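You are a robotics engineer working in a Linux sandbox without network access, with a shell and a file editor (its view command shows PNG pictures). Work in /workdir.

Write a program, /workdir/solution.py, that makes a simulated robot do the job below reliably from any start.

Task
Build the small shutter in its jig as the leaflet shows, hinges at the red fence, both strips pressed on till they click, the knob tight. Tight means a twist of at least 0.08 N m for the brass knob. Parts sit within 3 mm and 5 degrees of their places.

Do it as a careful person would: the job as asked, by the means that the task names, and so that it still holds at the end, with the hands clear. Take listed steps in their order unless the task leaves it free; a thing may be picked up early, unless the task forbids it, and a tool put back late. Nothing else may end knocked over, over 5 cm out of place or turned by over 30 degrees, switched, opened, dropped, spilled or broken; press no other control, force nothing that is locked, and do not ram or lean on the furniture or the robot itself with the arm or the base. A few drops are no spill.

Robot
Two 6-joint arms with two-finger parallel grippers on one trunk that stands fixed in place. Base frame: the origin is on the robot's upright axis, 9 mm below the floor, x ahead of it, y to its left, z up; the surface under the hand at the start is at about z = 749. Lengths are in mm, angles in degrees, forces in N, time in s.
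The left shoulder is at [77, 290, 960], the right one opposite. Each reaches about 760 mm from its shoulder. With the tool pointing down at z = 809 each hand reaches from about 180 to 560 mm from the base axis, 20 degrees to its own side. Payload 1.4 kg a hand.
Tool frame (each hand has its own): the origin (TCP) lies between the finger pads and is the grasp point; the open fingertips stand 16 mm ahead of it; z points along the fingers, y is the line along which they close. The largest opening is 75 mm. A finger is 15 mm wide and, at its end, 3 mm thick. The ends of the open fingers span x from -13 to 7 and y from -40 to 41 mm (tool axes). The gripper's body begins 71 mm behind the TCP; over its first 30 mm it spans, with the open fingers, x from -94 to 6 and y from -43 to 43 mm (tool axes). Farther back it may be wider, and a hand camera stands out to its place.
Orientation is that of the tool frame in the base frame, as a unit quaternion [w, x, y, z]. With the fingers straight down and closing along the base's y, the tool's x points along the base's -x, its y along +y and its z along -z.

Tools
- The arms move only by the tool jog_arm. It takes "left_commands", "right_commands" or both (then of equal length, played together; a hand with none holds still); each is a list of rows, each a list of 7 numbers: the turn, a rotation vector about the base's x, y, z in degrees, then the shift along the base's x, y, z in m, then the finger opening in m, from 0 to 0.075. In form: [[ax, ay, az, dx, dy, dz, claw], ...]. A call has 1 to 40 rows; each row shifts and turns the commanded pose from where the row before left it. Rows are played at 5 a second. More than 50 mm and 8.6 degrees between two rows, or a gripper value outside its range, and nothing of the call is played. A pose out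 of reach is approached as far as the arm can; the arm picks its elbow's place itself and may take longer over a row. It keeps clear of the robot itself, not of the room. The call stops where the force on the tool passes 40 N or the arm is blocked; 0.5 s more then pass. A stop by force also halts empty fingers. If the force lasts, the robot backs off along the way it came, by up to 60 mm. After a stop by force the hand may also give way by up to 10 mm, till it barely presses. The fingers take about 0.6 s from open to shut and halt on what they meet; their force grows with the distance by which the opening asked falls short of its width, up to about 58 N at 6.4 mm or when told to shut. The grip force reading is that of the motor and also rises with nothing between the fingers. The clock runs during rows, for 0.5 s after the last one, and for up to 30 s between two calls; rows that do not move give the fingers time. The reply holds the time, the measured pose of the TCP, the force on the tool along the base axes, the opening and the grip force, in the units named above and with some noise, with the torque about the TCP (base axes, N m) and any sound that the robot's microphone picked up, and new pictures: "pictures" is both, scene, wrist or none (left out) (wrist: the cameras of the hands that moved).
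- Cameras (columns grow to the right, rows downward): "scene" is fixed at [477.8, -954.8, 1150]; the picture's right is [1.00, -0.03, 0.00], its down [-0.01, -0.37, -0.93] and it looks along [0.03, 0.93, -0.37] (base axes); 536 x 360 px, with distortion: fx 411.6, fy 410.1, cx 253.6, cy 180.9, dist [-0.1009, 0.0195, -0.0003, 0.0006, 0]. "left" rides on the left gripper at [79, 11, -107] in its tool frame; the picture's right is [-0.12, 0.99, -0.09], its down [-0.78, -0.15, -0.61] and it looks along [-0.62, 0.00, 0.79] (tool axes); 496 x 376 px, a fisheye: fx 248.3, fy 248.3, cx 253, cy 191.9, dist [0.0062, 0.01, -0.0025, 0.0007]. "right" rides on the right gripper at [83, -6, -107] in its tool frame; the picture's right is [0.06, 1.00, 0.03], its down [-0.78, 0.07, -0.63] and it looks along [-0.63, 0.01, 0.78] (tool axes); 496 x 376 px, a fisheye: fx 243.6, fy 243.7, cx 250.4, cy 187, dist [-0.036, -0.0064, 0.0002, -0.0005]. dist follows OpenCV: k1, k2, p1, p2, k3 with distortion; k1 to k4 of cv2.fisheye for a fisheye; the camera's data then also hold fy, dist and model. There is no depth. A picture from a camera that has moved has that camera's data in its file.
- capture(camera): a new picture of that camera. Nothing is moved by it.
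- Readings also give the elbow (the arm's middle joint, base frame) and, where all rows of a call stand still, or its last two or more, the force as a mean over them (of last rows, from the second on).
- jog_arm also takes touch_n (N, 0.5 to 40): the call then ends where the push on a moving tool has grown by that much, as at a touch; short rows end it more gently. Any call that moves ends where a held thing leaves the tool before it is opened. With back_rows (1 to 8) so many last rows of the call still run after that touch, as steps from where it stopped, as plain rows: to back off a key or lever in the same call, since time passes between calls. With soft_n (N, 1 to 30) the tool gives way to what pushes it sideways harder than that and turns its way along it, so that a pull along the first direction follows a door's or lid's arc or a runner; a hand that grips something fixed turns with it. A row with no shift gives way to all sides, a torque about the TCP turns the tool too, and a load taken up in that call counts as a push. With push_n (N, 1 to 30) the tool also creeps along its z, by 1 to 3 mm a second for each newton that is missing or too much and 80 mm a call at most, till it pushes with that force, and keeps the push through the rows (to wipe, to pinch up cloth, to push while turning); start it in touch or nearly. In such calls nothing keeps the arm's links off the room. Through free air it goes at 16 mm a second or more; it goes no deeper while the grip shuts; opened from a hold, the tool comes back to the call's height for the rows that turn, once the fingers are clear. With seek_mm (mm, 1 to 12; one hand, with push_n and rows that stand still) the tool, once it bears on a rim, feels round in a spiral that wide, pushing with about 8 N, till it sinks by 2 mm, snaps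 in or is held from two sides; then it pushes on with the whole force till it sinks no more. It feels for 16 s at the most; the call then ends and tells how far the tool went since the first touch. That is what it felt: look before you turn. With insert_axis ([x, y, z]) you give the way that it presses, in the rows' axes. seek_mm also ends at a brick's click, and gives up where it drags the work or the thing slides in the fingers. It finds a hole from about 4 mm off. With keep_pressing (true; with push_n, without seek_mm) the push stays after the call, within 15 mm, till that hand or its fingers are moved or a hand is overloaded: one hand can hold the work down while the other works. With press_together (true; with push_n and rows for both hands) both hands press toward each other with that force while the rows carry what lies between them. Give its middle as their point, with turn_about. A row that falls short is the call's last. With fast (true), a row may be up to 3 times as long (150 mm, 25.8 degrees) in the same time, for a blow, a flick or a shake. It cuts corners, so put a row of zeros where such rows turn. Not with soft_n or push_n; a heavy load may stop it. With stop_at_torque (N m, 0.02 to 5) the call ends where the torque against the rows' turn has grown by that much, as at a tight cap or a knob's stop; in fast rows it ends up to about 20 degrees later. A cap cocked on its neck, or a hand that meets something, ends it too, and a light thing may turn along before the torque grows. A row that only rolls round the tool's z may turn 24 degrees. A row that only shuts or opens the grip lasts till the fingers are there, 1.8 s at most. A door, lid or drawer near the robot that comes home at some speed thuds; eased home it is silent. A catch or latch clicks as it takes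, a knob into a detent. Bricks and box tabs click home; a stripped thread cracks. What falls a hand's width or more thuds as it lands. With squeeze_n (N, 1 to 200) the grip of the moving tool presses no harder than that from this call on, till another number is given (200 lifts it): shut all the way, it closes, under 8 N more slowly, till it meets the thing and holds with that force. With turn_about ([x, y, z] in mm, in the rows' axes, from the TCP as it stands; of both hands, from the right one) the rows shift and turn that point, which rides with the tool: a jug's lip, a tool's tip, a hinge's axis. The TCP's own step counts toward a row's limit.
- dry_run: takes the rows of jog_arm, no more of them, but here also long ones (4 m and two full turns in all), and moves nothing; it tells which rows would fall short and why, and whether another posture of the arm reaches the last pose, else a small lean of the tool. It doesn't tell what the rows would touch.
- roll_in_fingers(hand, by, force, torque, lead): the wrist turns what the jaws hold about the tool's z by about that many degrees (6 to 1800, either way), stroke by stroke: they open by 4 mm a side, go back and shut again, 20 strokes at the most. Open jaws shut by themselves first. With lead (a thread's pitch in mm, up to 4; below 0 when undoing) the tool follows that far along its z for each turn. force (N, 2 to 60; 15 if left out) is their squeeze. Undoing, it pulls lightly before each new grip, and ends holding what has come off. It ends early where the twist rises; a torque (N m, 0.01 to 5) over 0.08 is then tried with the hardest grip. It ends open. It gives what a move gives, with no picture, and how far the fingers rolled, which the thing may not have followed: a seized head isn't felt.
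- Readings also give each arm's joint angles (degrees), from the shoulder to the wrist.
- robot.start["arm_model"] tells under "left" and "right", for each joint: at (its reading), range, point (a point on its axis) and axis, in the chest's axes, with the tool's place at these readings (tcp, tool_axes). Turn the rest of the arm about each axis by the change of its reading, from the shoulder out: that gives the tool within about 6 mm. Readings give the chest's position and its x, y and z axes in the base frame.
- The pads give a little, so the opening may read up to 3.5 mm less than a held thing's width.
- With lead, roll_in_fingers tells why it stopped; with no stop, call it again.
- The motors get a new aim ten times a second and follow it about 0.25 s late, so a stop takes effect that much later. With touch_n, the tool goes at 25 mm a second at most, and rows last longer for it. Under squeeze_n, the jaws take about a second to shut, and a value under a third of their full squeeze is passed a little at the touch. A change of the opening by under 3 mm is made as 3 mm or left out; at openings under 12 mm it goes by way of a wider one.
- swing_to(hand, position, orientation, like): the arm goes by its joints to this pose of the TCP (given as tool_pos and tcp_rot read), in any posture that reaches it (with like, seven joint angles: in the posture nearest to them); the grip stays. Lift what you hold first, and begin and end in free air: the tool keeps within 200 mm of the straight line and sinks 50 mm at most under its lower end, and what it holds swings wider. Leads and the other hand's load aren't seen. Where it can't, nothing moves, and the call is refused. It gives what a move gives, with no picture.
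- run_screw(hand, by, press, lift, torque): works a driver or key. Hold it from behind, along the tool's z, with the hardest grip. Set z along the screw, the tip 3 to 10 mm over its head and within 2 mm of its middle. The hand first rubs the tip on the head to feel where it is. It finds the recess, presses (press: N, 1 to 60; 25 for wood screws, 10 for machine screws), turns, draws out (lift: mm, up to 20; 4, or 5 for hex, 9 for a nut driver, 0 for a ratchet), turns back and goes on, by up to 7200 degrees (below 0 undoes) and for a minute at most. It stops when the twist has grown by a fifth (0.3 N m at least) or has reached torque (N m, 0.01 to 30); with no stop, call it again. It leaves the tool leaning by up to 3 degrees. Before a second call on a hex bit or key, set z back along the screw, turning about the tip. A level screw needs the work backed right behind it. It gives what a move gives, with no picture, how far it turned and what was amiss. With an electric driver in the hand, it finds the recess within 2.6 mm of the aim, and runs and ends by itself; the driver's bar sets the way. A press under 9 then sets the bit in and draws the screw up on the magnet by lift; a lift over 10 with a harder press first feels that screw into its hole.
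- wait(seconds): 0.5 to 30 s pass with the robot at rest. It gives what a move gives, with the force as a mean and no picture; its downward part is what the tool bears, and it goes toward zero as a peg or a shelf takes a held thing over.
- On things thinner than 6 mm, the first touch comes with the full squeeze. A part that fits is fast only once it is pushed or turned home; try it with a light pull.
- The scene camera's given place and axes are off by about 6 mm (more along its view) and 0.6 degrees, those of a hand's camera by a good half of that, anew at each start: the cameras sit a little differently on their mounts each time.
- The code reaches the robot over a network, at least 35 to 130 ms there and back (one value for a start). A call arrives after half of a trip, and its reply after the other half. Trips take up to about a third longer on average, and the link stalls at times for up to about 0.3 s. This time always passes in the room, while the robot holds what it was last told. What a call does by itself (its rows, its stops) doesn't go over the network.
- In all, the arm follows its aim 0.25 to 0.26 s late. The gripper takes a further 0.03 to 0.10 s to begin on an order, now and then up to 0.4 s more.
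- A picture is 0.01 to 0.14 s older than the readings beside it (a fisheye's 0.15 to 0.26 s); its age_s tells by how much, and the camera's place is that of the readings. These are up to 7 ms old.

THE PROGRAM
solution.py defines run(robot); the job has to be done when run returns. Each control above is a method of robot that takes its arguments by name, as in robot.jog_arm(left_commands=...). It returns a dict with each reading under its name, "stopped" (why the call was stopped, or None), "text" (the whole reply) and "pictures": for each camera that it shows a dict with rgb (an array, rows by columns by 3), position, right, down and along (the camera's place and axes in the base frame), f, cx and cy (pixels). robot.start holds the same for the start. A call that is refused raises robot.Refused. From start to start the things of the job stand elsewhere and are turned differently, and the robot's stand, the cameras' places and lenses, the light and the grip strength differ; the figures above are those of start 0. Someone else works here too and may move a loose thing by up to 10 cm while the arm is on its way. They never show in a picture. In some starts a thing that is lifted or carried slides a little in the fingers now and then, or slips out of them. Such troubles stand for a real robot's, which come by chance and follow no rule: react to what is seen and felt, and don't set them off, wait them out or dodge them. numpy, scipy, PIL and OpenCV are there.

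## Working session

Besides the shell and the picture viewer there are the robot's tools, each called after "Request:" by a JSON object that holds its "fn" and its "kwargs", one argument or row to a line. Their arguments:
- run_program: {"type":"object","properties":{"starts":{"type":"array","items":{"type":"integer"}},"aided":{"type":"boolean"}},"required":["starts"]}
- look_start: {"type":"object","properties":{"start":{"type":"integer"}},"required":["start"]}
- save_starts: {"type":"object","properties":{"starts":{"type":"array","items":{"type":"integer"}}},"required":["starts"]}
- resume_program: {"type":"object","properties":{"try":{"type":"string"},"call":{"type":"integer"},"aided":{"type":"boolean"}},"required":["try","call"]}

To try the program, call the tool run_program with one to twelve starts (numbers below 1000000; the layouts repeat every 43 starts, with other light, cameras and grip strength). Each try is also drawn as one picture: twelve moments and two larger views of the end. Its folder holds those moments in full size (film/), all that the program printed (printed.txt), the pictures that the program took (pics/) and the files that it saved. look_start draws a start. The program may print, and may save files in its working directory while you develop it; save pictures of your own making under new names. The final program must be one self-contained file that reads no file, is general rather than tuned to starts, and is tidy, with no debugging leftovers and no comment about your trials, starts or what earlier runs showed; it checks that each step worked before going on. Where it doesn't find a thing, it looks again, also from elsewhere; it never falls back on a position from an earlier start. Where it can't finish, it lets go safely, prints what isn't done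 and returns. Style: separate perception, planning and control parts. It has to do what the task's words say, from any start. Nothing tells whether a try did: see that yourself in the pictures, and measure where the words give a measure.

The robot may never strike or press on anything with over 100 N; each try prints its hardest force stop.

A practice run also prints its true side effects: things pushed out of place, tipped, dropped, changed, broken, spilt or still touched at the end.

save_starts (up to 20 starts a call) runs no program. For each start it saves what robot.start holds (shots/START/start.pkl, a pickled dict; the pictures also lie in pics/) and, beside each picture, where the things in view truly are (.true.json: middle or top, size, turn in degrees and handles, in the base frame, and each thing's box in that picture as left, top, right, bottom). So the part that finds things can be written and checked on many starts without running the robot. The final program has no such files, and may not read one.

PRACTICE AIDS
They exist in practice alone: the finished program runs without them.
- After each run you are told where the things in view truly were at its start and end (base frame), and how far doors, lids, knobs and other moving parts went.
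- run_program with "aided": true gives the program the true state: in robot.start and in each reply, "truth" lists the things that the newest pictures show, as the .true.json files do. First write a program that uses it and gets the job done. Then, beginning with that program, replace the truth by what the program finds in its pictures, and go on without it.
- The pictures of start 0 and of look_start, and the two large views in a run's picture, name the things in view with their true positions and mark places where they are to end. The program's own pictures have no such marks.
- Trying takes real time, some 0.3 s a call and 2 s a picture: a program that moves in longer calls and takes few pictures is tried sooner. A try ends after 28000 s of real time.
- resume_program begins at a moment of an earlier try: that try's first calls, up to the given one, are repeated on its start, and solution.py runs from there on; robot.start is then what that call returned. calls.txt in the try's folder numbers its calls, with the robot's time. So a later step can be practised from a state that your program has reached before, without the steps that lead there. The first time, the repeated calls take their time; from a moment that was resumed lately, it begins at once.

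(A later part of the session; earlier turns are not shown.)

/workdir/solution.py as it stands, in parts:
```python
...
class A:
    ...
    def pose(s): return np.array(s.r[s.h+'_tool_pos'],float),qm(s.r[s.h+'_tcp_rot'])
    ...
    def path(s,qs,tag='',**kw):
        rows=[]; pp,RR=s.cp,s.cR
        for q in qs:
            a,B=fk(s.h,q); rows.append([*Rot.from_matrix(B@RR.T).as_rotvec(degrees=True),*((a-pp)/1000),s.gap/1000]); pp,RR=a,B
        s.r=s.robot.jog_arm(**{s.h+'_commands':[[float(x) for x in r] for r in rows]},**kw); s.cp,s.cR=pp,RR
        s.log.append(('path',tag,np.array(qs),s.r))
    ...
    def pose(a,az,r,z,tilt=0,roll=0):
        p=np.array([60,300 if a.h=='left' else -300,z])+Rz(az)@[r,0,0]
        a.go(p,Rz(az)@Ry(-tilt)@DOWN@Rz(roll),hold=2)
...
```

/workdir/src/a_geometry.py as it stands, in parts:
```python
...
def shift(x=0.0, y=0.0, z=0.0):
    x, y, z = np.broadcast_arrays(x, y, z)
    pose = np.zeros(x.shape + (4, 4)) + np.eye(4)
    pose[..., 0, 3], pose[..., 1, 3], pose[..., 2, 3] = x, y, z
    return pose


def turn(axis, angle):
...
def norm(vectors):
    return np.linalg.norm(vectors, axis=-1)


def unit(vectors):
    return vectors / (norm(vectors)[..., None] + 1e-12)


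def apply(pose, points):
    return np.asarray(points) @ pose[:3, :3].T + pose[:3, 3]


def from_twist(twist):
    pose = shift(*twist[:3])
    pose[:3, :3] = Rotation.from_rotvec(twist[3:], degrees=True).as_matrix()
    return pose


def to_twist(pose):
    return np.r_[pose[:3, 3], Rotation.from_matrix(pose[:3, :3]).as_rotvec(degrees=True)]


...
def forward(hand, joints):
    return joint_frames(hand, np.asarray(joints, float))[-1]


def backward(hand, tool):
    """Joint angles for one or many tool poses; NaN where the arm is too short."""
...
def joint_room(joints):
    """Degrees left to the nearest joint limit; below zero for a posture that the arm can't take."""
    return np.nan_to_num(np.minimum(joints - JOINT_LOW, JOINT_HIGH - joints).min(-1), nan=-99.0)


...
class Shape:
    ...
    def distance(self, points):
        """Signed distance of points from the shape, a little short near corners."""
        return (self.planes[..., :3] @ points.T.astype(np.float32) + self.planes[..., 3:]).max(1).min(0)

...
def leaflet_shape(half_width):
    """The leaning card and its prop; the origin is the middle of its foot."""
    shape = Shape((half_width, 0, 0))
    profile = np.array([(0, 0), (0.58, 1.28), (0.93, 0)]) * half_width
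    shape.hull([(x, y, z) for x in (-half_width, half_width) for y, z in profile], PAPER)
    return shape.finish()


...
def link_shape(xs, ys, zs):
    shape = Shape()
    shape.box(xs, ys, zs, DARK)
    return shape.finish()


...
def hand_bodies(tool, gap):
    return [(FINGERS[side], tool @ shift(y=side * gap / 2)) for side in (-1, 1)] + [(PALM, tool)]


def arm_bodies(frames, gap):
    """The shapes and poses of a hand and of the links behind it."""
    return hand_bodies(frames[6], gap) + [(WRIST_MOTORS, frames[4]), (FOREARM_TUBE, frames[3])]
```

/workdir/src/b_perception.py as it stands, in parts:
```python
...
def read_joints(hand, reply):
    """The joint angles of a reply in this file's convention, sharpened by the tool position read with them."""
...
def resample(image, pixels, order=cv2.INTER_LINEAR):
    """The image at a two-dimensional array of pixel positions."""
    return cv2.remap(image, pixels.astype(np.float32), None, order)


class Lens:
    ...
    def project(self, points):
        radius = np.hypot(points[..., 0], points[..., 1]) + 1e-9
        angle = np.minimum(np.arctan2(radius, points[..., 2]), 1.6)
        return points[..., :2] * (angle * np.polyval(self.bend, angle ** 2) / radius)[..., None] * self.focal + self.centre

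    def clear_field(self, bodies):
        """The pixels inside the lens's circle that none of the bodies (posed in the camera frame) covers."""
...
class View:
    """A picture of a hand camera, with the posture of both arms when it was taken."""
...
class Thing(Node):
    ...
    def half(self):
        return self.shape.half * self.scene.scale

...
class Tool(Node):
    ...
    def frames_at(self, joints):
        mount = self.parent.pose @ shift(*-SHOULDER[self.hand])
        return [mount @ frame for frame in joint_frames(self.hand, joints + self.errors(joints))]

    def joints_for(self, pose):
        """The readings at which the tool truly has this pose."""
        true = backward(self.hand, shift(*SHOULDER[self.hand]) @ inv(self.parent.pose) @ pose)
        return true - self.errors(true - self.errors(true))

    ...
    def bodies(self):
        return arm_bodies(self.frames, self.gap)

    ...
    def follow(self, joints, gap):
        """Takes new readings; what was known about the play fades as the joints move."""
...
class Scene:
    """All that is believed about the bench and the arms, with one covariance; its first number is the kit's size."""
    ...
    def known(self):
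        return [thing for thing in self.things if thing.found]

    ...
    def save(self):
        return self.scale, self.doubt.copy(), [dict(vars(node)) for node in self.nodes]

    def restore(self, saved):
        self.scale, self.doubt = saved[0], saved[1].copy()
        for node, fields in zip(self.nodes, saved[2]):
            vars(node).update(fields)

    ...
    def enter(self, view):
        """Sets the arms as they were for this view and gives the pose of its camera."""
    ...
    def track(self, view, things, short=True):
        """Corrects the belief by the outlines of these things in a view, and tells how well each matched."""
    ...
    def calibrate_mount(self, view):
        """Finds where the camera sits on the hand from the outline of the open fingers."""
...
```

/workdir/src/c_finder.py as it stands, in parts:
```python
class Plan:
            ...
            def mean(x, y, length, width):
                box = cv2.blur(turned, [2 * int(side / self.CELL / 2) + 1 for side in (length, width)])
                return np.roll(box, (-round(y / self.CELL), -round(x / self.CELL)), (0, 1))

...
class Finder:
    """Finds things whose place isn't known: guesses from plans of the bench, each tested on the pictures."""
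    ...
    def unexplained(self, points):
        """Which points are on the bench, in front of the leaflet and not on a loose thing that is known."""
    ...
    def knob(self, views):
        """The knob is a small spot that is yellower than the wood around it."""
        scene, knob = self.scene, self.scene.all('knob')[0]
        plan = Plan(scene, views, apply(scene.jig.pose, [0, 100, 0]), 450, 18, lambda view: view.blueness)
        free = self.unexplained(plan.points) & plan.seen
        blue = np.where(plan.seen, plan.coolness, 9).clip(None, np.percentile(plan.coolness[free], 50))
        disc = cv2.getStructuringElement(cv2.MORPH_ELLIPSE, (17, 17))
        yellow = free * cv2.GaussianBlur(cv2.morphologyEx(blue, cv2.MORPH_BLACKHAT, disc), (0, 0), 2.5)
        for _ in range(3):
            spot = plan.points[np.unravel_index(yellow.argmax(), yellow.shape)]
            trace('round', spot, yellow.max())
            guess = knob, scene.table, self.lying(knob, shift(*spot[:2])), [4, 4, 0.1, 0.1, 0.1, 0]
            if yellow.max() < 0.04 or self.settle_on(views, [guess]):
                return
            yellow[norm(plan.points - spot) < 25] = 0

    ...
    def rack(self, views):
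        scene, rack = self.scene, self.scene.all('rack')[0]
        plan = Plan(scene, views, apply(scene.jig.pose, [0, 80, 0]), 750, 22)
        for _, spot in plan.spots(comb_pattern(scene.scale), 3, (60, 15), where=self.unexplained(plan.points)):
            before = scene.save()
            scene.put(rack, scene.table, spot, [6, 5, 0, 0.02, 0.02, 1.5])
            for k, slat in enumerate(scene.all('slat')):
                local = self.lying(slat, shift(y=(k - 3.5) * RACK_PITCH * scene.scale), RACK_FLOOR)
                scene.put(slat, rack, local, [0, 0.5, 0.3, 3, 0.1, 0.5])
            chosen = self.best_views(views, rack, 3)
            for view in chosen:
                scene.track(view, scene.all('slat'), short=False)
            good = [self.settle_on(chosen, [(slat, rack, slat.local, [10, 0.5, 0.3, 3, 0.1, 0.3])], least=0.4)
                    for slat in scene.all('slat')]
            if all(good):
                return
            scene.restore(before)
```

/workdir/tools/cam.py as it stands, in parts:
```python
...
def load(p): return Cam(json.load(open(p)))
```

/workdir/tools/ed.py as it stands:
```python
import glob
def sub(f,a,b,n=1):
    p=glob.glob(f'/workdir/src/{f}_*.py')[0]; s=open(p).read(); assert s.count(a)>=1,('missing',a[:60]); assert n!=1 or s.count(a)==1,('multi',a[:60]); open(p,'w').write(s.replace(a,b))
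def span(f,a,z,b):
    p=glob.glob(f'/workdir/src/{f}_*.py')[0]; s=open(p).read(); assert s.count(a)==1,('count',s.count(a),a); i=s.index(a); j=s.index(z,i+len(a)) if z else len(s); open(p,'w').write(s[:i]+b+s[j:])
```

```bash
cd /workdir; cat solution.py; cat tools/explib.py; cat tools/mont.py tools/truth.py; ls runs; rm -f ba1.pkl ba2.pkl; df -h . | tail -1
```

```text
import numpy as np
from scipy.spatial.transform import Rotation as Rot
def Rz(a):
    c,s=np.cos(np.radians(a)),np.sin(np.radians(a)); return np.array([[c,-s,0],[s,c,0],[0,0,1.]])
def Ry(a):
    c,s=np.cos(np.radians(a)),np.sin(np.radians(a)); return np.array([[c,0,s],[0,1.,0],[-s,0,c]])
def Rx(a):
    c,s=np.cos(np.radians(a)),np.sin(np.radians(a)); return np.array([[1.,0,0],[0,c,-s],[0,s,c]])
PAR=np.array([60,300,960,20,264,245,60,73.7,166.4,44,0.])
def canon(h,q):
    q=np.array(q,float)[[0,1,3,4,5,6]]; q[4]-=90
    if h=='left': q[[0,4,5]]*=-1
    return q
def fk(h,q,P=PAR):
    R=Rz(q[0]); p=np.array([P[0],P[1] if h=='left' else -P[1],P[2]])+R@[P[3],0,0]
    R=R@Ry(q[1]); p=p+R@[0,0,P[4]]
    R=R@Ry(q[2]); p=p+R@[-P[6],0,P[5]]
    R=R@Ry(q[3]); p=p+R@[P[10],0,P[7]]
    R=R@Rx(q[4])@Rz(q[5]); p=p+R@[P[9],0,P[8]]
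    return p,R
def ik(h,p,R,P=PAR):
    w=p-R@[P[9],0,P[8]]-[P[0],P[1] if h=='left' else -P[1],P[2]]
    a=np.degrees(np.arctan2(w[1],w[0])); M=Rz(-a)@R
    pitch=np.degrees(np.arctan2(M[0,2],M[2,2]))%360; q5=np.degrees(np.arcsin(-M[1,2])); q6=np.degrees(np.arctan2(M[1,0],M[1,1]))
    r=np.hypot(w[0],w[1])-P[3]-P[7]*np.sin(np.radians(pitch)); z=w[2]-P[7]*np.cos(np.radians(pitch))
    L1=P[4]; L2=np.hypot(P[5],P[6]); c=(r*r+z*z-L1*L1-L2*L2)/(2*L1*L2)
    if abs(c)>1: return None
    b=np.arccos(c); q2=np.degrees(np.arctan2(r,z)-np.arctan2(L2*np.sin(b),L1+L2*c)); q3=np.degrees(b+np.arctan2(P[6],P[5]))
    return np.array([a,q2,q3,pitch-q2-q3,q5,q6])
def ok(q): return q is not None and 25<q[2]<138 and abs(q[3])<83 and abs(q[4])<83 and abs(q[5])<113
def jac(h,q):
    p,R=fk(h,q); J=np.zeros((6,6))
    for j in range(6):
        a,B=fk(h,q+np.eye(6)[j]*1e-3); J[:,j]=np.r_[a-p,Rot.from_matrix(B@R.T).as_rotvec(degrees=True)]*1e3
    return J
def fine(h,r):
    q=canon(h,r[h+'_joint angles']); p,R=fk(h,q); J=jac(h,q); u=r[h+'_tcp_rot']
    e=np.r_[r[h+'_tool_pos']-p+[0,0,0.2],Rot.from_matrix(Rot.from_quat([*u[1:],u[0]]).as_matrix()@R.T).as_rotvec(degrees=True)]
    w=1/np.array([.1,.1,.1,.05,.05,.05])
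    return q+np.linalg.lstsq(np.r_[J*w[:,None],np.eye(6)/.03],np.r_[e*w,np.zeros(6)],rcond=None)[0]
def tau(h,r):
    J=jac(h,canon(h,r[h+'_joint angles'])); return J[:3].T@r[h+'_contact_force']*57.3/1000+J[3:].T@r[h+'_wrist_torque']
import pickle
DOWN=np.diag([-1.,1,-1])
def qm(q): return Rot.from_quat([q[1],q[2],q[3],q[0]]).as_matrix()
class A:
    def __init__(s,robot,h,log):
        s.robot=robot; s.h=h; s.r=robot.start; s.gap=75; s.log=log
        s.cp,s.cR=s.pose()
    def pose(s): return np.array(s.r[s.h+'_tool_pos'],float),qm(s.r[s.h+'_tcp_rot'])
    def go(s,p=None,R=None,gap=None,step=30,hold=0,pic='none',quiet=True,**kw):
        p=s.cp if p is None else np.array(p,float); R=s.cR if R is None else R
        if not ok(ik(s.h,p,R)):
            print('unreachable',p,ik(s.h,p,R)); return None
        if gap is not None: s.gap=gap
        d=p-s.cp; w=Rot.from_matrix(R@s.cR.T).as_rotvec(degrees=True)
        n=int(max(1,np.ceil(np.linalg.norm(d)/step),np.ceil(np.linalg.norm(w)/6)))
        q0,q1=ik(s.h,s.cp,s.cR),ik(s.h,p,R); rows=[]; pp,RR=s.cp,s.cR
        for k in range(1,n+1):
            a,B=fk(s.h,q0+(q1-q0)*k/n); rows.append([*Rot.from_matrix(B@RR.T).as_rotvec(degrees=True),*((a-pp)/1000),s.gap/1000]); pp,RR=a,B
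        rows+=[[0,0,0,0,0,0,s.gap/1000]]*hold
        s.r=s.robot.jog_arm(**{s.h+'_commands':[[float(x) for x in r] for r in rows]},pictures=pic,**kw)
        s.cp,s.cR=p,R
        mp,mR=s.pose()
        if not quiet or s.r['stopped'] or np.linalg.norm(mp-p)>15: print(s.h[0],s.r['time_s'],p.round(1),'e',(mp-p).round(1),'dq',(canon(s.h,s.r[s.h+'_joint angles'])-q1).round(2),'F',s.r[s.h+'_contact_force'],s.r['stopped'])
        s.log.append(('go',s.h,p,R,s.r))
        return s.r
    def shot(s,tag=''):
        r=s.robot.capture(camera=s.h); s.log.append(('shot',s.h,tag,s.r,r)); return r
    def path(s,qs,tag='',**kw):
        rows=[]; pp,RR=s.cp,s.cR
        for q in qs:
            a,B=fk(s.h,q); rows.append([*Rot.from_matrix(B@RR.T).as_rotvec(degrees=True),*((a-pp)/1000),s.gap/1000]); pp,RR=a,B
        s.r=s.robot.jog_arm(**{s.h+'_commands':[[float(x) for x in r] for r in rows]},**kw); s.cp,s.cR=pp,RR
        s.log.append(('path',tag,np.array(qs),s.r))
def run(robot):
    log=[('start',robot.start)]; L=A(robot,'left',log); R=A(robot,'right',log)
    sl=[t['centre'] for t in robot.start['truth'] if t['name']=='louver slat']
    c=np.mean(sl,0); ra=float(np.clip(np.degrees(np.arctan2(c[1]-300,c[0]-60)),-5,30))
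    def pose(a,az,r,z,tilt=0,roll=0):
        p=np.array([60,300 if a.h=='left' else -300,z])+Rz(az)@[r,0,0]
        a.go(p,Rz(az)@Ry(-tilt)@DOWN@Rz(roll),hold=2)
    for l,r in [((-25,300,985),(25,300,985)),((ra,400,935),(40,400,935)),((-40,400,935),(-30,400,935)),((ra/2-12,400,935),(5,400,935)),((ra,270,930),(-30,270,940)),((ra-25,290,930),(0,280,930)),((-10,445,935,0,-90),(10,445,935,0,90))]:
        if l[0]<-30: pose(R,*r); pose(L,*l)
        else: pose(L,*l); pose(R,*r)
        L.shot(); R.shot()
    pickle.dump(log,open('log.pkl','wb'))
import numpy as np
from scipy.spatial.transform import Rotation as Rot
def Rz(a):
    c,s=np.cos(np.radians(a)),np.sin(np.radians(a)); return np.array([[c,-s,0],[s,c,0],[0,0,1.]])
def Ry(a):
    c,s=np.cos(np.radians(a)),np.sin(np.radians(a)); return np.array([[c,0,s],[0,1.,0],[-s,0,c]])
def Rx(a):
    c,s=np.cos(np.radians(a)),np.sin(np.radians(a)); return np.array([[1.,0,0],[0,c,-s],[0,s,c]])
PAR=np.array([60,300,960,20,264,245,60,73.7,166.4,44,0.])
def canon(h,q):
    q=np.array(q,float)[[0,1,3,4,5,6]]; q[4]-=90
    if h=='left': q[[0,4,5]]*=-1
    return q
def fk(h,q,P=PAR):
    R=Rz(q[0]); p=np.array([P[0],P[1] if h=='left' else -P[1],P[2]])+R@[P[3],0,0]
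    R=R@Ry(q[1]); p=p+R@[0,0,P[4]]
    R=R@Ry(q[2]); p=p+R@[-P[6],0,P[5]]
    R=R@Ry(q[3]); p=p+R@[P[10],0,P[7]]
    R=R@Rx(q[4])@Rz(q[5]); p=p+R@[P[9],0,P[8]]
    return p,R
def ik(h,p,R,P=PAR):
    w=p-R@[P[9],0,P[8]]-[P[0],P[1] if h=='left' else -P[1],P[2]]
    a=np.degrees(np.arctan2(w[1],w[0])); M=Rz(-a)@R
    pitch=np.degrees(np.arctan2(M[0,2],M[2,2]))%360; q5=np.degrees(np.arcsin(-M[1,2])); q6=np.degrees(np.arctan2(M[1,0],M[1,1]))
    r=np.hypot(w[0],w[1])-P[3]-P[7]*np.sin(np.radians(pitch)); z=w[2]-P[7]*np.cos(np.radians(pitch))
    L1=P[4]; L2=np.hypot(P[5],P[6]); c=(r*r+z*z-L1*L1-L2*L2)/(2*L1*L2)
    if abs(c)>1: return None
    b=np.arccos(c); q2=np.degrees(np.arctan2(r,z)-np.arctan2(L2*np.sin(b),L1+L2*c)); q3=np.degrees(b+np.arctan2(P[6],P[5]))
    return np.array([a,q2,q3,pitch-q2-q3,q5,q6])
def ok(q): return q is not None and 25<q[2]<138 and abs(q[3])<83 and abs(q[4])<83 and abs(q[5])<113
def jac(h,q):
    p,R=fk(h,q); J=np.zeros((6,6))
    for j in range(6):
        a,B=fk(h,q+np.eye(6)[j]*1e-3); J[:,j]=np.r_[a-p,Rot.from_matrix(B@R.T).as_rotvec(degrees=True)]*1e3
    return J
def fine(h,r):
    q=canon(h,r[h+'_joint angles']); p,R=fk(h,q); J=jac(h,q); u=r[h+'_tcp_rot']
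    e=np.r_[r[h+'_tool_pos']-p+[0,0,0.2],Rot.from_matrix(Rot.from_quat([*u[1:],u[0]]).as_matrix()@R.T).as_rotvec(degrees=True)]
    w=1/np.array([.1,.1,.1,.05,.05,.05])
    return q+np.linalg.lstsq(np.r_[J*w[:,None],np.eye(6)/.03],np.r_[e*w,np.zeros(6)],rcond=None)[0]
def tau(h,r):
    J=jac(h,canon(h,r[h+'_joint angles'])); return J[:3].T@r[h+'_contact_force']*57.3/1000+J[3:].T@r[h+'_wrist_torque']
import pickle
DOWN=np.diag([-1.,1,-1])
def qm(q): return Rot.from_quat([q[1],q[2],q[3],q[0]]).as_matrix()
class A:
    def __init__(s,robot,h,log):
        s.robot=robot; s.h=h; s.r=robot.start; s.gap=75; s.log=log
        s.cp,s.cR=s.pose()
    def pose(s): return np.array(s.r[s.h+'_tool_pos'],float),qm(s.r[s.h+'_tcp_rot'])
    def go(s,p=None,R=None,gap=None,step=30,hold=0,pic='none',quiet=True,**kw):
        p=s.cp if p is None else np.array(p,float); R=s.cR if R is None else R
        if not ok(ik(s.h,p,R)):
            print('unreachable',p,ik(s.h,p,R)); return None
        if gap is not None: s.gap=gap
        d=p-s.cp; w=Rot.from_matrix(R@s.cR.T).as_rotvec(degrees=True)
        n=int(max(1,np.ceil(np.linalg.norm(d)/step),np.ceil(np.linalg.norm(w)/6)))
        q0,q1=ik(s.h,s.cp,s.cR),ik(s.h,p,R); rows=[]; pp,RR=s.cp,s.cR
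        for k in range(1,n+1):
            a,B=fk(s.h,q0+(q1-q0)*k/n); rows.append([*Rot.from_matrix(B@RR.T).as_rotvec(degrees=True),*((a-pp)/1000),s.gap/1000]); pp,RR=a,B
        rows+=[[0,0,0,0,0,0,s.gap/1000]]*hold
        s.r=s.robot.jog_arm(**{s.h+'_commands':[[float(x) for x in r] for r in rows]},pictures=pic,**kw)
        s.cp,s.cR=p,R
        mp,mR=s.pose()
        if not quiet or s.r['stopped'] or np.linalg.norm(mp-p)>15: print(s.h[0],s.r['time_s'],p.round(1),'e',(mp-p).round(1),'dq',(canon(s.h,s.r[s.h+'_joint angles'])-q1).round(2),'F',s.r[s.h+'_contact_force'],s.r['stopped'])
        s.log.append(('go',s.h,p,R,s.r))
        return s.r
    def shot(s,tag=''):
        r=s.robot.capture(camera=s.h); s.log.append(('shot',s.h,tag,s.r,r)); return r
    def path(s,qs,tag='',**kw):
        rows=[]; pp,RR=s.cp,s.cR
        for q in qs:
            a,B=fk(s.h,q); rows.append([*Rot.from_matrix(B@RR.T).as_rotvec(degrees=True),*((a-pp)/1000),s.gap/1000]); pp,RR=a,B
        s.r=s.robot.jog_arm(**{s.h+'_commands':[[float(x) for x in r] for r in rows]},**kw); s.cp,s.cR=pp,RR
        s.log.append(('path',tag,np.array(qs),s.r))
import sys, cv2, numpy as np
def mont(paths, out, cols=2, scale=2, crop=None, label=True):
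    ims=[]
    for p in paths:
        im=cv2.imread(p) if isinstance(p,str) else p
        if crop: im=im[crop[1]:crop[3],crop[0]:crop[2]]
        im=cv2.resize(im,None,fx=scale,fy=scale,interpolation=cv2.INTER_CUBIC)
        if label and isinstance(p,str): cv2.putText(im,p[-28:],(4,14),cv2.FONT_HERSHEY_SIMPLEX,0.45,(0,255,255),1)
        ims.append(im)
    h=max(i.shape[0] for i in ims); w=max(i.shape[1] for i in ims)
    rows=(len(ims)+cols-1)//cols
    M=np.zeros((rows*h,min(cols,len(ims))*w,3),np.uint8)
    for k,i in enumerate(ims):
        M[(k//cols)*h:(k//cols)*h+i.shape[0],(k%cols)*w:(k%cols)*w+i.shape[1]]=i
    cv2.imwrite(out,M)
if __name__=='__main__':
    import argparse
    a=argparse.ArgumentParser(); a.add_argument('out'); a.add_argument('paths',nargs='+'); a.add_argument('-c',type=int,default=2); a.add_argument('-s',type=float,default=2); a.add_argument('--crop',type=int,nargs=4)
    a=a.parse_args(); mont(a.paths,a.out,a.c,a.s,a.crop)
import json,pickle
def truth(s):
    T={}
    for c in ['scene','left','right']:
        for t in json.load(open(f'/workdir/shots/{s}/pics/000_{c}.true.json'))['things']:
            T[(t['name'],tuple(t['centre']))]=t
    return list(T.values())
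def start(s): return pickle.load(open(f'/workdir/shots/{s}/start.pkl','rb'))
004_start0
005_start7
006_start50
006_start7
006_start93
007_start50
008_start0
009_start0
010_start15
010_start17
010_start18
010_start2
010_start22
010_start29
010_start30
010_start4
/dev/vda        252G  2.4G   79G   3% /
```

View /workdir/start0/pics/000_scene.png

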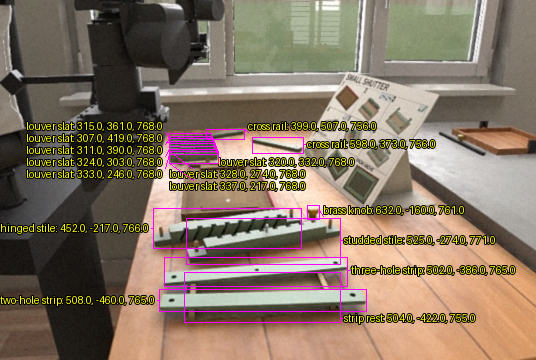

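```bash
cd /workdir; ls runs/010_start2 runs/010_start2/pics | head -50; head -12 runs/010_start2/calls.txt; cat runs/010_start2/pics/003_left.json 2>/dev/null | head -c 600; python3 -c "
import pickle
l=pickle.load(open('runs/010_start2/log.pkl','rb'))
print({k:v for k,v in l[1][4].items() if k not in('truth','pictures')})
print({k:v for k,v in l[3][4]['pictures']['left'].items() if k!='rgb'}, l[3][4]['text'])
"
```

```text
runs/010_start2:
calls.txt
film
film.png
log.pkl
pics
printed.txt
solution.py

runs/010_start2/pics:
000_left.json
000_left.png
000_right.json
000_right.png
000_scene.json
000_scene.png
003_left.json
003_left.png
004_right.json
004_right.png
009_left.json
009_left.png
010_right.json
010_right.png
014_left.json
014_left.png
015_right.json
015_right.png
019_left.json
019_left.png
020_right.json
020_right.png
024_left.json
024_left.png
025_right.json
025_right.png
028_left.json
028_left.png
029_right.json
029_right.png
033_left.json
033_left.png
034_right.json
034_right.png
1 2.4 s jog_arm
2 4.9 s jog_arm
3 5.0 s capture
4 5.0 s capture
5 8.4 s jog_arm
6 10.3 s jog_arm
7 10.4 s capture
8 10.4 s capture
9 14.6 s jog_arm
10 18.8 s jog_arm
11 18.8 s capture
12 18.9 s capture
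{"position": [259.0, 220.7, 1095.9], "right": [0.4391, 0.897, -0.051], "down": [0.7001, -0.3061, 0.6451], "along": [0.5631, -0.319, -0.7624], "f": 241.0, "cx": 247.6, "cy": 183.3, "fy": 241.1, "dist": [0.0058, -0.0007, -0.0014, 0.0018], "model": "fisheye", "age_s": 0.188}{'stopped': None, 'text': "time_s: 2.4\nleft_tool_pos: [330.2, 176.9, 985.1]\nleft_tcp_rot: [0.0, 0.219, 0.976, -0.002]\nleft_contact_force: [-2.1, 1.3, -1.8]\nleft_mean force: [-3.17, 1.49, -2.1]\nleft_wrist_torque: [0.02, -0.04, -0.05]\nleft_finger_gap: 75.0\nleft_gripper_force: 0.0\nleft_joint angles: [24.5, 15.0, 0.0, 86.3, 78.6, 89.8, -0.7]\nleft_elbow: [141.0, 262.8, 1215.1]\nright_tool_pos: [270.1, 38.6, 952.1]\nright_tcp_rot: [0.004, -0.002, 1.0, 0.001]\nright_contact_force: [1.0, 0.5, 0.3]\nright_mean force: [0.12, 0.28, 0.05]\nright_wrist_torque: [-0.02, -0.01, -0.01]\nright_finger_gap: 75.0\nright_gripper_force: 0.2\nright_joint angles: [53.2, 34.8, 0.0, 65.4, 79.5, 90.3, 53.0]\nright_elbow: [162.1, -163.1, 1177.0]\nleft joints allow a turn about the tool's z of: [0.0, -100.0]\nchest position: [0.1, 0.1, 959.9]\nchest axes: [[1.0, 0.0, 0.0], [0.0, 1.0, 0.0], [0.0, 0.0, 1.0]]", 'time_s': 2.4, 'left_tool_pos': [330.2, 176.9, 985.1], 'left_tcp_rot': [0.0, 0.219, 0.976, -0.002], 'left_contact_force': [-2.1, 1.3, -1.8], 'left_mean force': [-3.17, 1.49, -2.1], 'left_wrist_torque': [0.02, -0.04, -0.05], 'left_finger_gap': 75.0, 'left_gripper_force': 0.0, 'left_joint angles': [24.5, 15.0, 0.0, 86.3, 78.6, 89.8, -0.7], 'left_elbow': [141.0, 262.8, 1215.1], 'right_tool_pos': [270.1, 38.6, 952.1], 'right_tcp_rot': [0.004, -0.002, 1.0, 0.001], 'right_contact_force': [1.0, 0.5, 0.3], 'right_mean force': [0.12, 0.28, 0.05], 'right_wrist_torque': [-0.02, -0.01, -0.01], 'right_finger_gap': 75.0, 'right_gripper_force':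 0.2, 'right_joint angles': [53.2, 34.8, 0.0, 65.4, 79.5, 90.3, 53.0], 'right_elbow': [162.1, -163.1, 1177.0], "left joints allow a turn about the tool's z of": [0.0, -100.0], 'chest position': [0.1, 0.1, 959.9], 'chest axes': [[1.0, 0.0, 0.0], [0.0, 1.0, 0.0], [0.0, 0.0, 1.0]]}
{'position': array([ 259. ,  220.7, 1095.9]), 'right': array([ 0.4391,  0.897 , -0.051 ]), 'down': array([ 0.7001, -0.3061,  0.6451]), 'along': array([ 0.5631, -0.319 , -0.7624]), 'f': 241.0, 'cx': 247.6, 'cy': 183.3, 'fy': 241.1, 'dist': array([ 0.0058, -0.0007, -0.0014,  0.0018]), 'model': 'fisheye', 'age_s': 0.188} taken
```

```bash
cd /workdir; cat > src/d_planning.py <<'EOF'


# ======================================================================================================================
# Planning: free ways, places to look from, grasps, and how a part gets to its seat
# ======================================================================================================================

TRUNK = link_shape((-150, 135), (-410, 410), (300, 1040))
WALL = [link_shape((-1100, -655), (-600, 900), (0, 135)), link_shape((-1100, -740), (-600, 900), (0, 900))]
FINGERS_DOWN = turn('y', 180)


def posture(hand, inward, reach, height, tilt=0.0, lean=0.0, roll=0.0):
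    """Joint angles that put the fingers, pointing about down, at polar coordinates around the arm's first axis."""
    swing = inward * (-1 if hand == 'left' else 1)
    return backward(hand, shift(*SHOULDER[hand][:2]) @ turn('z', swing) @ shift(reach, 0, height)
                    @ turn('y', 180 - tilt) @ turn('x', lean) @ turn('z', roll))


def between(hand, start, goal, stride, angle):
    """Postures on the straight way in joint space, without the start, at most this far apart."""
    places = forward(hand, np.linspace(start, goal, 9))[:, :3, 3]
    count = max(8 * norm(np.diff(places, axis=0)).max() / stride, np.abs(goal - start).sum() / angle / 1.6, 1)
    return list(np.linspace(start, goal, int(np.ceil(count)) + 1)[1:])


class Body:
    """A shape at a pose, ready for distance tests."""

    def __init__(self, shape, pose, padding=0.0):
        self.shape, self.back, self.padding = shape, inv(pose), padding
        self.points = apply(pose, shape.points)
        self.low, self.high = self.points.min(0) - padding, self.points.max(0) + padding

    def room(self, other, enough):
        """The distance to another body, if that is less than enough."""
        if max((self.low - other.high).max(), (other.low - self.high).max()) > enough:
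            return enough
        padding = self.padding + other.padding
        for one, two in ((self, other), (other, self)):
            points, reach = apply(two.back, one.points), max(enough + padding, 0)
            points = points[((points > two.shape.low - reach) & (points < two.shape.high + reach)).all(1)]
            if len(points):
                enough = min(enough, two.shape.distance(points).min() - padding)
        return enough


def padded_arm(frames, gap, extra=0.0):
    return [Body(*body, padding + extra) for body, padding in zip(arm_bodies(frames, gap), (0, 0, 4, 10, 10))]


class Space:
    """What one arm, with the thing that it holds, has to keep clear of."""
    MARGIN = 16.0

    def __init__(self, scene, hand, without=(), alone=False):
        self.hand, self.tool, self.floor = hand, scene.tools[hand], scene.table.pose[2, 3]
        other = scene.tools[OTHER[hand]]
        things = [thing for thing in scene.known() if thing not in without]
        self.held = [thing for thing in things if thing.parent is self.tool]
        self.bodies = [Body(*thing.body(), 14 * (thing.kind == 'leaflet')) for thing in things if thing not in self.held]
        self.bodies.append(Body(TRUNK, shift(), -self.MARGIN))
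        if scene.jig.found:
            self.bodies += [Body(shape, scene.jig.pose, -self.MARGIN) for shape in WALL]
        if not alone:
            self.bodies += padded_arm(other.frames, other.gap, 20)

    def room_for(self, bodies, enough):
        for body in bodies:
            enough = min(enough, body.low[2] - self.floor)
            for obstacle in self.bodies:
                enough = body.room(obstacle, enough)
        return enough

    def room(self, joints, gap=None, enough=MARGIN):
        frames = self.tool.frames_at(joints)
        held = [Body(*thing.body(frames[6] @ thing.local)) for thing in self.held]
        return self.room_for(padded_arm(frames, self.tool.gap if gap is None else gap) + held, enough)

    def route(self, goal, gap=None):
        """Postures that lead freely from where the arm is to the goal, or None."""
        start = self.tool.joints
        ends = [(forward(self.hand, end)[:3, 3], self.room(end, gap) - 3) for end in (start, goal)]

        def free(one, two):
            for joints in between(self.hand, one, two, 22, 7):
                place = forward(self.hand, joints)[:3, 3]
                needed = min(self.MARGIN, *[room + 0.2 * norm(place - end) for end, room in ends])
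                if self.room(joints, gap, needed) < needed:
                    return False
            return True

        def raised(joints, angle):
            return np.clip(joints + [0, -angle, 0, angle, 0, 0], JOINT_LOW + 3, JOINT_HIGH - 3)

        def tucked(joints):
            return np.r_[joints[0], 15, 82, 72, 0, joints[5]]

        middle = (start + goal) / 2
        detours = [[], [raised(middle, 6)], [raised(middle, 14)], [raised(start, 7), raised(goal, 7)], [tucked(middle)],
                   [tucked(start), tucked(goal)], [raised(start, 7), tucked(start), tucked(goal), raised(goal, 7)]]
        random = np.random.default_rng(0).normal(tucked(middle), [25, 12, 12, 10, 15, 45], (40, 6))
        for detour in detours + [[raised(start, 5), raised(joints, 0), raised(goal, 5)] for joints in random]:
            stops = [start, *detour, goal]
            if all(map(free, stops, stops[1:])):
                return stops[1:]
        return None


class Lookout:
    """Chooses postures from which a hand's camera sees given points well."""

    def __init__(self, scene, hand):
        self.scene, self.hand = scene, hand
        drawn = np.random.default_rng(0).uniform([-60, 200, 800, -25, -25, -105], [85, 560, 1040, 35, 25, 105], (9000, 6))
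        postures = posture(hand, *drawn.T)
        self.postures = postures[joint_room(postures) > 5]
        mount = scene.cameras[hand].local
        self.cameras = forward(hand, self.postures) @ mount
        field = scene.lenses[hand].clear_field(hand_bodies(inv(mount), OPEN))
        self.field = cv2.erode(field, np.ones((21, 21), np.uint8))

    def worth(self, cameras, points):
        """How well each of the cameras sees each of the points: about 1 from 300 mm straight above."""
        rays = points - cameras[:, None, :3, 3]
        clear = resample(self.field, self.scene.lenses[self.hand].project(rays @ cameras[:, :3, :3]), cv2.INTER_NEAREST)
        return clear * unit(rays)[..., 2] ** 2 * 300 / norm(rays).clip(170)

    def route(self, points, weights=1.0, unlike=()):
        """The way to the best free posture whose camera is away from the given places, or None."""
        score = (self.worth(self.cameras, points) ** 0.5 * weights).mean(1)
        score *= 1 - np.abs(self.postures - self.scene.tools[self.hand].joints).sum(1) / 2000
        for place in unlike:
            score *= (norm(self.cameras[:, :3, 3] - place) / 90).clip(0.5, 1)
        space, tried = Space(self.scene, self.hand), 0
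        for joints in self.postures[np.argsort(-score)[:min(400, np.count_nonzero(score))]]:
            if space.room(joints, OPEN, 35) >= 35:
                route, tried = space.route(joints, OPEN), tried + 1
                if route or tried == 4:
                    return route
        return None
EOF
cat > src/f_control.py <<'EOF'


# ======================================================================================================================
# Control: moving soft arms with sticky joints
# ======================================================================================================================

LAG = np.array([0.3, 0.85, 0.5, 0.25, 0.38, 0.36])
SHAKE = LAG * [1, 1, -1, 1, 1, 1]
FADING = np.linspace(1.8, 0.6, 8) * (-1) ** np.arange(8)


class Trouble(Exception):
    """A step didn't work out; the job looks again and tries anew."""


class Arm:
    """Moves one arm. Its aim is the posture that it would come to rest in if its joints had no friction."""

    def __init__(self, robot, scene, hand):
        self.robot, self.scene, self.hand, self.tool = robot, scene, hand, scene.tools[hand]
        self.aim, self.opening, self.reply = self.tool.joints, OPEN, robot.start

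    def take(self, reply):
        self.reply = reply
        for hand, tool in self.scene.tools.items():
            tool.follow(read_joints(hand, reply), reply[hand + '_finger_gap'])

    def rows(self, postures):
        """Rows for jog_arm that lead through the postures, each with the posture that it ends in."""
        rows, last = [], self.aim
        for joints in postures:
            before, after = forward(self.hand, last), forward(self.hand, joints)
            step = np.r_[to_twist(after @ inv(before))[3:], (after - before)[:3, 3] / 1000]
            parts = int(max(norm(step[:3]) / 8.3, norm(step[3:]) / 0.048)) + 1
            row = [*map(float, step / parts), float(self.opening / 1000)]
            rows += [(row, reached) for reached in np.linspace(last, joints, parts + 1)[1:]]
            last = joints
        return rows

    def play(self, postures, opening=None, **options):
        """Commands the postures one after the other. Tells whether the arm went through them all."""
        self.opening = self.opening if opening is None else min(opening, OPEN)
        rows = self.rows(postures)
        for first in range(0, len(rows), 40):
            commands, reached = zip(*rows[first:first + 40])
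            self.take(self.robot.jog_arm(**{self.hand + '_commands': list(commands)}, **options))
            self.aim = reached[-1]
            if self.reply['stopped'] or any('out of reach' in key for key in self.reply):
                trace('stopped', self.hand, self.reply['stopped'], {k: v for k, v in self.reply.items() if 'reach' in k})
                self.aim = self.tool.joints
                return False
        return True

    def travel(self, route, opening=None):
        """Follows a route through free air and waits till the arm is at rest."""
        if route is None:
            raise Trouble('no free way for the %s arm' % self.hand)
        stops = [self.aim, *route]
        postures = [joints for pair in zip(stops, stops[1:]) for joints in between(self.hand, *pair, 32, 7)]
        if not self.play(postures + postures[-1:] * 2, opening):
            raise Trouble('the %s arm was stopped on its way' % self.hand)
        self.aim = np.clip(self.aim, self.tool.joints - 1.5 * LAG, self.tool.joints + 1.5 * LAG)

    def miss(self, goal):
        """How far the tool, or a part that it holds, is from where the given posture would put it."""
        error = to_twist(inv(forward(self.hand, goal)) @ forward(self.hand, self.tool.joints))
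        return norm(error * [1, 1, 0.7, 0.5, 1.2, 2.0])

    def settle(self, pose, tolerance=1.0, opening=None):
        """Brings the tool to a pose in free air, shaking the joints loose with a fading to and fro."""
        goal = self.reaching(pose)
        for _ in range(4):
            shaken = [goal + SHAKE * share for share in FADING]
            if not self.play(between(self.hand, self.aim, goal, 15, 5) + shaken + [goal], opening):
                raise Trouble('the %s arm met something' % self.hand)
            self.aim = goal + 0.6 * (self.tool.joints - goal)
            trace('settle', self.hand, self.miss(goal), self.tool.joints - goal)
            if self.miss(goal) < tolerance:
                return

    def reaching(self, pose):
        joints = self.tool.joints_for(pose)
        if joint_room(joints) < -1.5:
            raise Trouble('out of reach of the %s arm' % self.hand)
        return joints

    def glide(self, pose, stride=5.0, wiggles=0, **options):
        """Moves the tool straight to a pose, each joint commanded ahead by its lag. Tells whether it wasn't stopped."""
        start, last, postures = self.tool.pose, self.tool.joints, []
        way = to_twist(inv(start) @ pose)
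        count = int(max(norm(way[:3]), 2 * norm(way[3:])) / stride) + 1
        for share in np.arange(1, count + 1) / count:
            joints = self.reaching(start @ from_twist(way * share))
            postures.append(joints + LAG * np.clip((joints - last) * count / 0.25, -1, 1))
            last = joints
        postures += [postures[-1]] + [last + SHAKE * (-1) ** k for k in range(wiggles)]
        return self.play(postures + [last], **options)

    def grip(self, opening):
        self.play([self.aim] * 2, opening)
        return self.tool.gap

    def look(self):
        tools = self.scene.tools.items()
        return View(self.hand, self.robot.capture(camera=self.hand)['pictures'][self.hand],
                    {hand: tool.joints for hand, tool in tools}, {hand: tool.gap for hand, tool in tools})
EOF
cat > src/g_survey.py <<'EOF'


# ======================================================================================================================
# The job: getting to know the bench, then part after part
# ======================================================================================================================


class Survey:
    """Moves the cameras about till the things that aren't known are found."""

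    def __init__(self, scene, arms, start):
        self.scene, self.arms, self.finder = scene, arms, Finder(scene)
        joints = {hand: tool.joints for hand, tool in scene.tools.items()}
        self.views = [View(hand, start['pictures'][hand], joints, dict.fromkeys(HANDS, OPEN)) for hand in HANDS]
        for view in self.views:
            scene.calibrate_mount(view)
        self.lookouts = {hand: Lookout(scene, hand) for hand in HANDS}

    def look_from(self, hand, route):
        if route:
            self.arms[hand].travel(route, OPEN)
            self.views.append(self.arms[hand].look())
        return bool(route)

    def resume(self):
        """Returns the belief about the arms from older views to the present."""
        self.scene.enter(self.views[-1])

    def park(self, hand):
        """Takes an arm out of the other's way."""
        space, arm = Space(self.scene, hand), self.arms[hand]
        for inward in (-40, -25, -10, 0):
            joints = posture(hand, inward, 270, 970)
            if space.room(joints, enough=40) >= 40 or not inward:
                if np.abs(joints - arm.tool.joints).max() > 3:
                    arm.travel(space.route(joints))
                return

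    def first_look(self):
        """Finds the jig and the leaflet from high postures close to the trunk."""
        scene, leaflet = self.scene, self.scene.all('leaflet')[0]
        for inward, reach, height in ((0, 300, 985), (28, 320, 985), (15, 240, 985), (30, 260, 960), (12, 350, 965)):
            for hand in sorted(HANDS, key=lambda hand: abs(scene.tools[hand].pose[1, 3])):
                if self.look_from(hand, Space(scene, hand).route(posture(hand, inward, reach, height))):
                    scene.calibrate_mount(self.views[-1])
            if inward:
                before = scene.save()
                self.finder.jig(self.views)
                if scene.jig.found:
                    for view in self.views:
                        scene.track(view, [scene.jig])
                    self.finder.leaflet(self.views)
                if leaflet.found:
                    return self.resume()
                scene.restore(before)
        raise Trouble("the jig and the leaflet weren't found")

    def cover(self, points, wanted, most):
        """Takes new views, with whichever hand is nearer, till each of the points was seen well enough."""
        seen, places = np.zeros(len(points)), []
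        for _ in range(most):
            lacking = (wanted - seen).clip(0)
            if lacking.mean() < 0.1 * wanted:
                break
            side = np.average(np.tanh(points[:, 1] / 100), weights=lacking)
            for hand in HANDS[::1 if side > 0 else -1]:
                lookout = self.lookouts[hand]
                if self.look_from(hand, lookout.route(points, lacking, places)):
                    camera = self.scene.cameras[hand].pose
                    seen += lookout.worth(camera[None], points)[0]
                    places.append(camera[:3, 3])
                    break

    def bench(self):
        """Points on the part of the bench where the kit is laid out."""
        x, y = np.meshgrid(np.arange(-560, 561, 56.0), np.arange(-130, 300, 52.0))
        points = apply(self.scene.jig.pose, np.c_[x.ravel(), y.ravel(), 0 * x.ravel() + 20])
        return points[self.finder.unexplained(points)]

    def find_kit(self):
        scene, finder = self.scene, self.finder
        self.first_look()
        for most in (10, 6, 6):
            first = len(self.views)
            self.cover(self.bench(), 1.3, most)
            for view in self.views[first:]:
                scene.track(view, [scene.jig])
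            finder.leaflet(self.views)
            for _ in range(2):
                parts = [thing for thing in scene.all('stile', 'strip', 'rail') if not thing.found]
                if parts:
                    finder.parts(self.views, parts)
                if any(thing.found for thing in parts):
                    for view in self.views:
                        scene.track(view, [thing for thing in parts + [scene.jig] if thing.found])
            if not scene.all('rack')[0].found:
                finder.rack(self.views)
            if not scene.all('knob')[0].found:
                finder.knob(self.views)
            finder.rest()
            self.resume()
            missing = {thing.kind for thing in scene.things if not thing.found}
            trace('!survey', len(self.views), missing)
            if not missing:
                return
EOF
python3 - <<'EOF'
import sys; sys.path.insert(0,'tools')
from ed import *
sub('c',"450, 18, lambda view: view.blueness)","450, 10, lambda view: view.blueness)")
sub('c',"[4, 4, 0.1, 0.1, 0.1, 0]","[6, 6, 0.1, 0.1, 0.1, 0]")
sub('c',"""            if all(good):
                return
            scene.restore(before)""","""            if sum(map(bool, good)) >= 6:
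                return
            scene.restore(before)

    def rest(self):
        \"\"\"The rest lies under the two strips.\"\"\"
        scene, strips = self.scene, self.scene.all('strip')
        if all(strip.found for strip in strips):
            local = strips[0].local.copy()
            local[:3, 3] = (strips[0].local[:3, 3] + strips[1].local[:3, 3]) * [0.5, 0.5, 0]
            scene.put(scene.all('rest')[0], scene.table, local, np.zeros(6))""")
EOF
cat > tools/devhooks.py <<'EOF'


# ---- dev only
import pickle as _pk, time as _time, traceback as _tb
np.set_printoptions(precision=2, suppress=True, linewidth=200)
_LOG = SimpleNamespace(lines=[], calls=[], shots=[], scene=None, t=0)
def _fmt(x):
    if isinstance(x, (float, np.floating)): return '%.2f' % x
    return str(x)
def trace(*a):
    s = '%d|%.0f ' % (len(_LOG.calls), _LOG.t) + ' '.join(map(_fmt, a))
    _LOG.lines.append(s)
    if str(a[0]).startswith('!'): print(s)
def snap(sc):
    ix = {id(n): k for k, n in enumerate(sc.nodes)}
    nodes = []
    for n in sc.nodes:
        d = {k: v for k, v in vars(n).items() if k not in ('scene', 'parent', 'shape', 'cache', 'block', 'seat')}
        d['parent'] = ix.get(id(n.parent)); nodes.append(d)
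    return dict(scale=sc.scale, doubt=sc.doubt.astype(np.float32), nodes=nodes, leaflet=sc.all('leaflet')[0].shape.half[0], grey=dict(sc.grey))
class _Rec:
    def __init__(s, robot): s._r = robot; s.start = robot.start; s.Refused = robot.Refused
    def __getattr__(s, name):
        def call(**kw):
            r = getattr(s._r, name)(**kw)
            _LOG.t = r.get('time_s', _LOG.t)
            _LOG.calls.append((name, kw, {k: v for k, v in r.items() if k != 'pictures'}))
            odd = {k: v for k, v in r.items() if not k.startswith(('left_', 'right_', 'chest', 'time_s', 'text', 'pictures', 'truth')) and v and 'allow a turn' not in k}
            if odd: trace('reply', name, odd)
            if name == 'capture' and _LOG.scene is not None:
                _LOG.shots.append((len(_LOG.calls), kw['camera'], snap(_LOG.scene)))
            return r
        return call
_scene_init = Scene.__init__
def _init(self, start):
    _scene_init(self, start); _LOG.scene = self
Scene.__init__ = _init
_run = run
def run(robot):
    t0 = _time.process_time()
    try:
        _run(_Rec(robot))
    except Exception:
        trace('!crash', _tb.format_exc()[-900:])
    finally:
        print('calls', len(_LOG.calls), 'pics', len(_LOG.shots), 'cpu %.0f' % (_time.process_time() - t0))
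        open('trace.txt', 'w').write('\n'.join(_LOG.lines) + '\n')
        _pk.dump(dict(start=robot.start, calls=_LOG.calls, shots=_LOG.shots, end=snap(_LOG.scene)), open('log.pkl', 'wb'))
EOF
cat > tools/build.py <<'EOF'
"""build.py [exp.py|final]"""
import sys,glob,ast,re
src=''.join(open(f).read() for f in sorted(glob.glob('/workdir/src/[a-x]_*.py')))
arg=sys.argv[1] if len(sys.argv)>1 else None
if arg=='final':
    lines=src.split('\n'); drop=set()
    for n in ast.walk(ast.parse(src)):
        if isinstance(n,ast.Expr) and isinstance(n.value,ast.Call) and getattr(n.value.func,'id','')=='trace': drop|=set(range(n.lineno-1,n.end_lineno))
    src='\n'.join(l for k,l in enumerate(lines) if k not in drop)
    assert 'trace' not in src
else:
    if arg: src+='\n\n'+open(arg).read()
    src+=open('/workdir/tools/devhooks.py').read()
compile(src,'solution.py','exec')
open('/workdir/solution.py','w').write(src); print(len(src.split('\n')),'lines')
EOF
mkdir -p exp; cat > exp/survey.py <<'EOF'
def run(robot):
    scene = Scene(robot.start)
    arms = {hand: Arm(robot, scene, hand) for hand in HANDS}
    survey = Survey(scene, arms, robot.start)
    survey.find_kit()
    for hand in HANDS: survey.park(hand)
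EOF
cat >> tools/dev.py <<'EOF'
import json
def unsnap(sc,d):
    sc.scale=d['scale']; sc.doubt=d['doubt'].astype(float); sc.grey=d['grey']
    for n,f in zip(sc.nodes,d['nodes']):
        vars(n).update(f); n.parent=None if f['parent'] is None else sc.nodes[f['parent']]
    sc.all('leaflet')[0].shape=leaflet_shape(d['leaflet']); return sc
class Run:
    def __init__(s,name):
        s.dir=sorted(glob.glob(f'/workdir/runs/*{name}'))[-1]; vars(s).update(pickle.load(open(s.dir+'/log.pkl','rb')))
    def scene(s,call=None):
        return unsnap(Scene(s.start), s.end if call is None else [x for x in s.shots if x[0]>=call][0][2])
    def after(s,call):
        n=[x for x in s.shots if x[0]>call]
        return unsnap(Scene(s.start), n[0][2] if n else s.end)
    def view(s,call):
        call,h,_=[x for x in s.shots if x[0]>=call][0]
        r=[c[2] for c in s.calls[:call] if 'time_s' in c[2]]; r=r[-1] if r else s.start
        f=glob.glob(f'{s.dir}/pics/*{call:03d}_{h}.png')[0]; p=json.load(open(f[:-3]+'json')); p['rgb']=cv2.imread(f)[...,::-1].copy()
        v=View(h,p,{k:read_joints(k,r) for k in HANDS},{k:r[k+'_finger_gap'] for k in HANDS}); v.call=call; return v
    def views(s,a=0,b=1e9):
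        V=[View(h,s.start['pictures'][h],{k:read_joints(k,s.start) for k in HANDS},dict.fromkeys(HANDS,75.)) for h in HANDS] if a==0 else []
        for v in V: v.call=0
        return V+[s.view(x[0]) for x in s.shots if a<=x[0]<=b]
EOF
cat > /tmp/t1.py <<'EOF'
exec(open('/workdir/tools/dev.py').read())
D=pickle.load(open('/tmp/sv.pkl','rb')); sc,V=D[4]; Finder(sc).rest()
t=time.time(); L=Lookout(sc,'left'); print(len(L.postures),time.time()-t)
x, y = np.meshgrid(np.arange(-560, 561, 56.0), np.arange(-130, 300, 52.0)); P=apply(sc.jig.pose, np.c_[x.ravel(), y.ravel(), 0 * x.ravel() + 20])
t=time.time(); r=L.route(P); print(r,time.time()-t)
S=Space(sc,'left'); t=time.time(); print([S.room(r[-1]) for _ in range(20)][0],(time.time()-t)/20)
for i,re,h in ((0, 300, 985), (28, 320, 985), (15, 240, 985), (30, 260, 960), (12, 350, 965),(-40,270,970)): q=posture('left',i,re,h); print(q,joint_room(q),S.room(q,enough=50))
EOF
python3 /tmp/t1.py; python3 tools/build.py exp/survey.py
```

```text
4766 0.01901865005493164
[array([-30.98,  14.05,  79.67,  68.9 ,  20.89, -37.53])] 0.16030240058898926
16.0 0.0006343603134155273
[ 0.   15.83 85.36 78.81 -0.    0.  ] 4.190474304132863 50
[-28.    20.49  79.18  80.33  -0.    -0.  ] 2.6688230982755385 50
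[-15.     2.55 100.85  76.59  -0.    -0.  ] 6.405915425894037 50
[-30.     7.11 101.58  71.31   0.     0.  ] 11.688687426515045 50
[-12.    27.53  73.69  78.78   0.     0.  ] 4.219391793093337 50
[40.    9.15 96.96 73.89  0.   -0.  ] 9.11064529853256 -3.7938232
1464 lines
```

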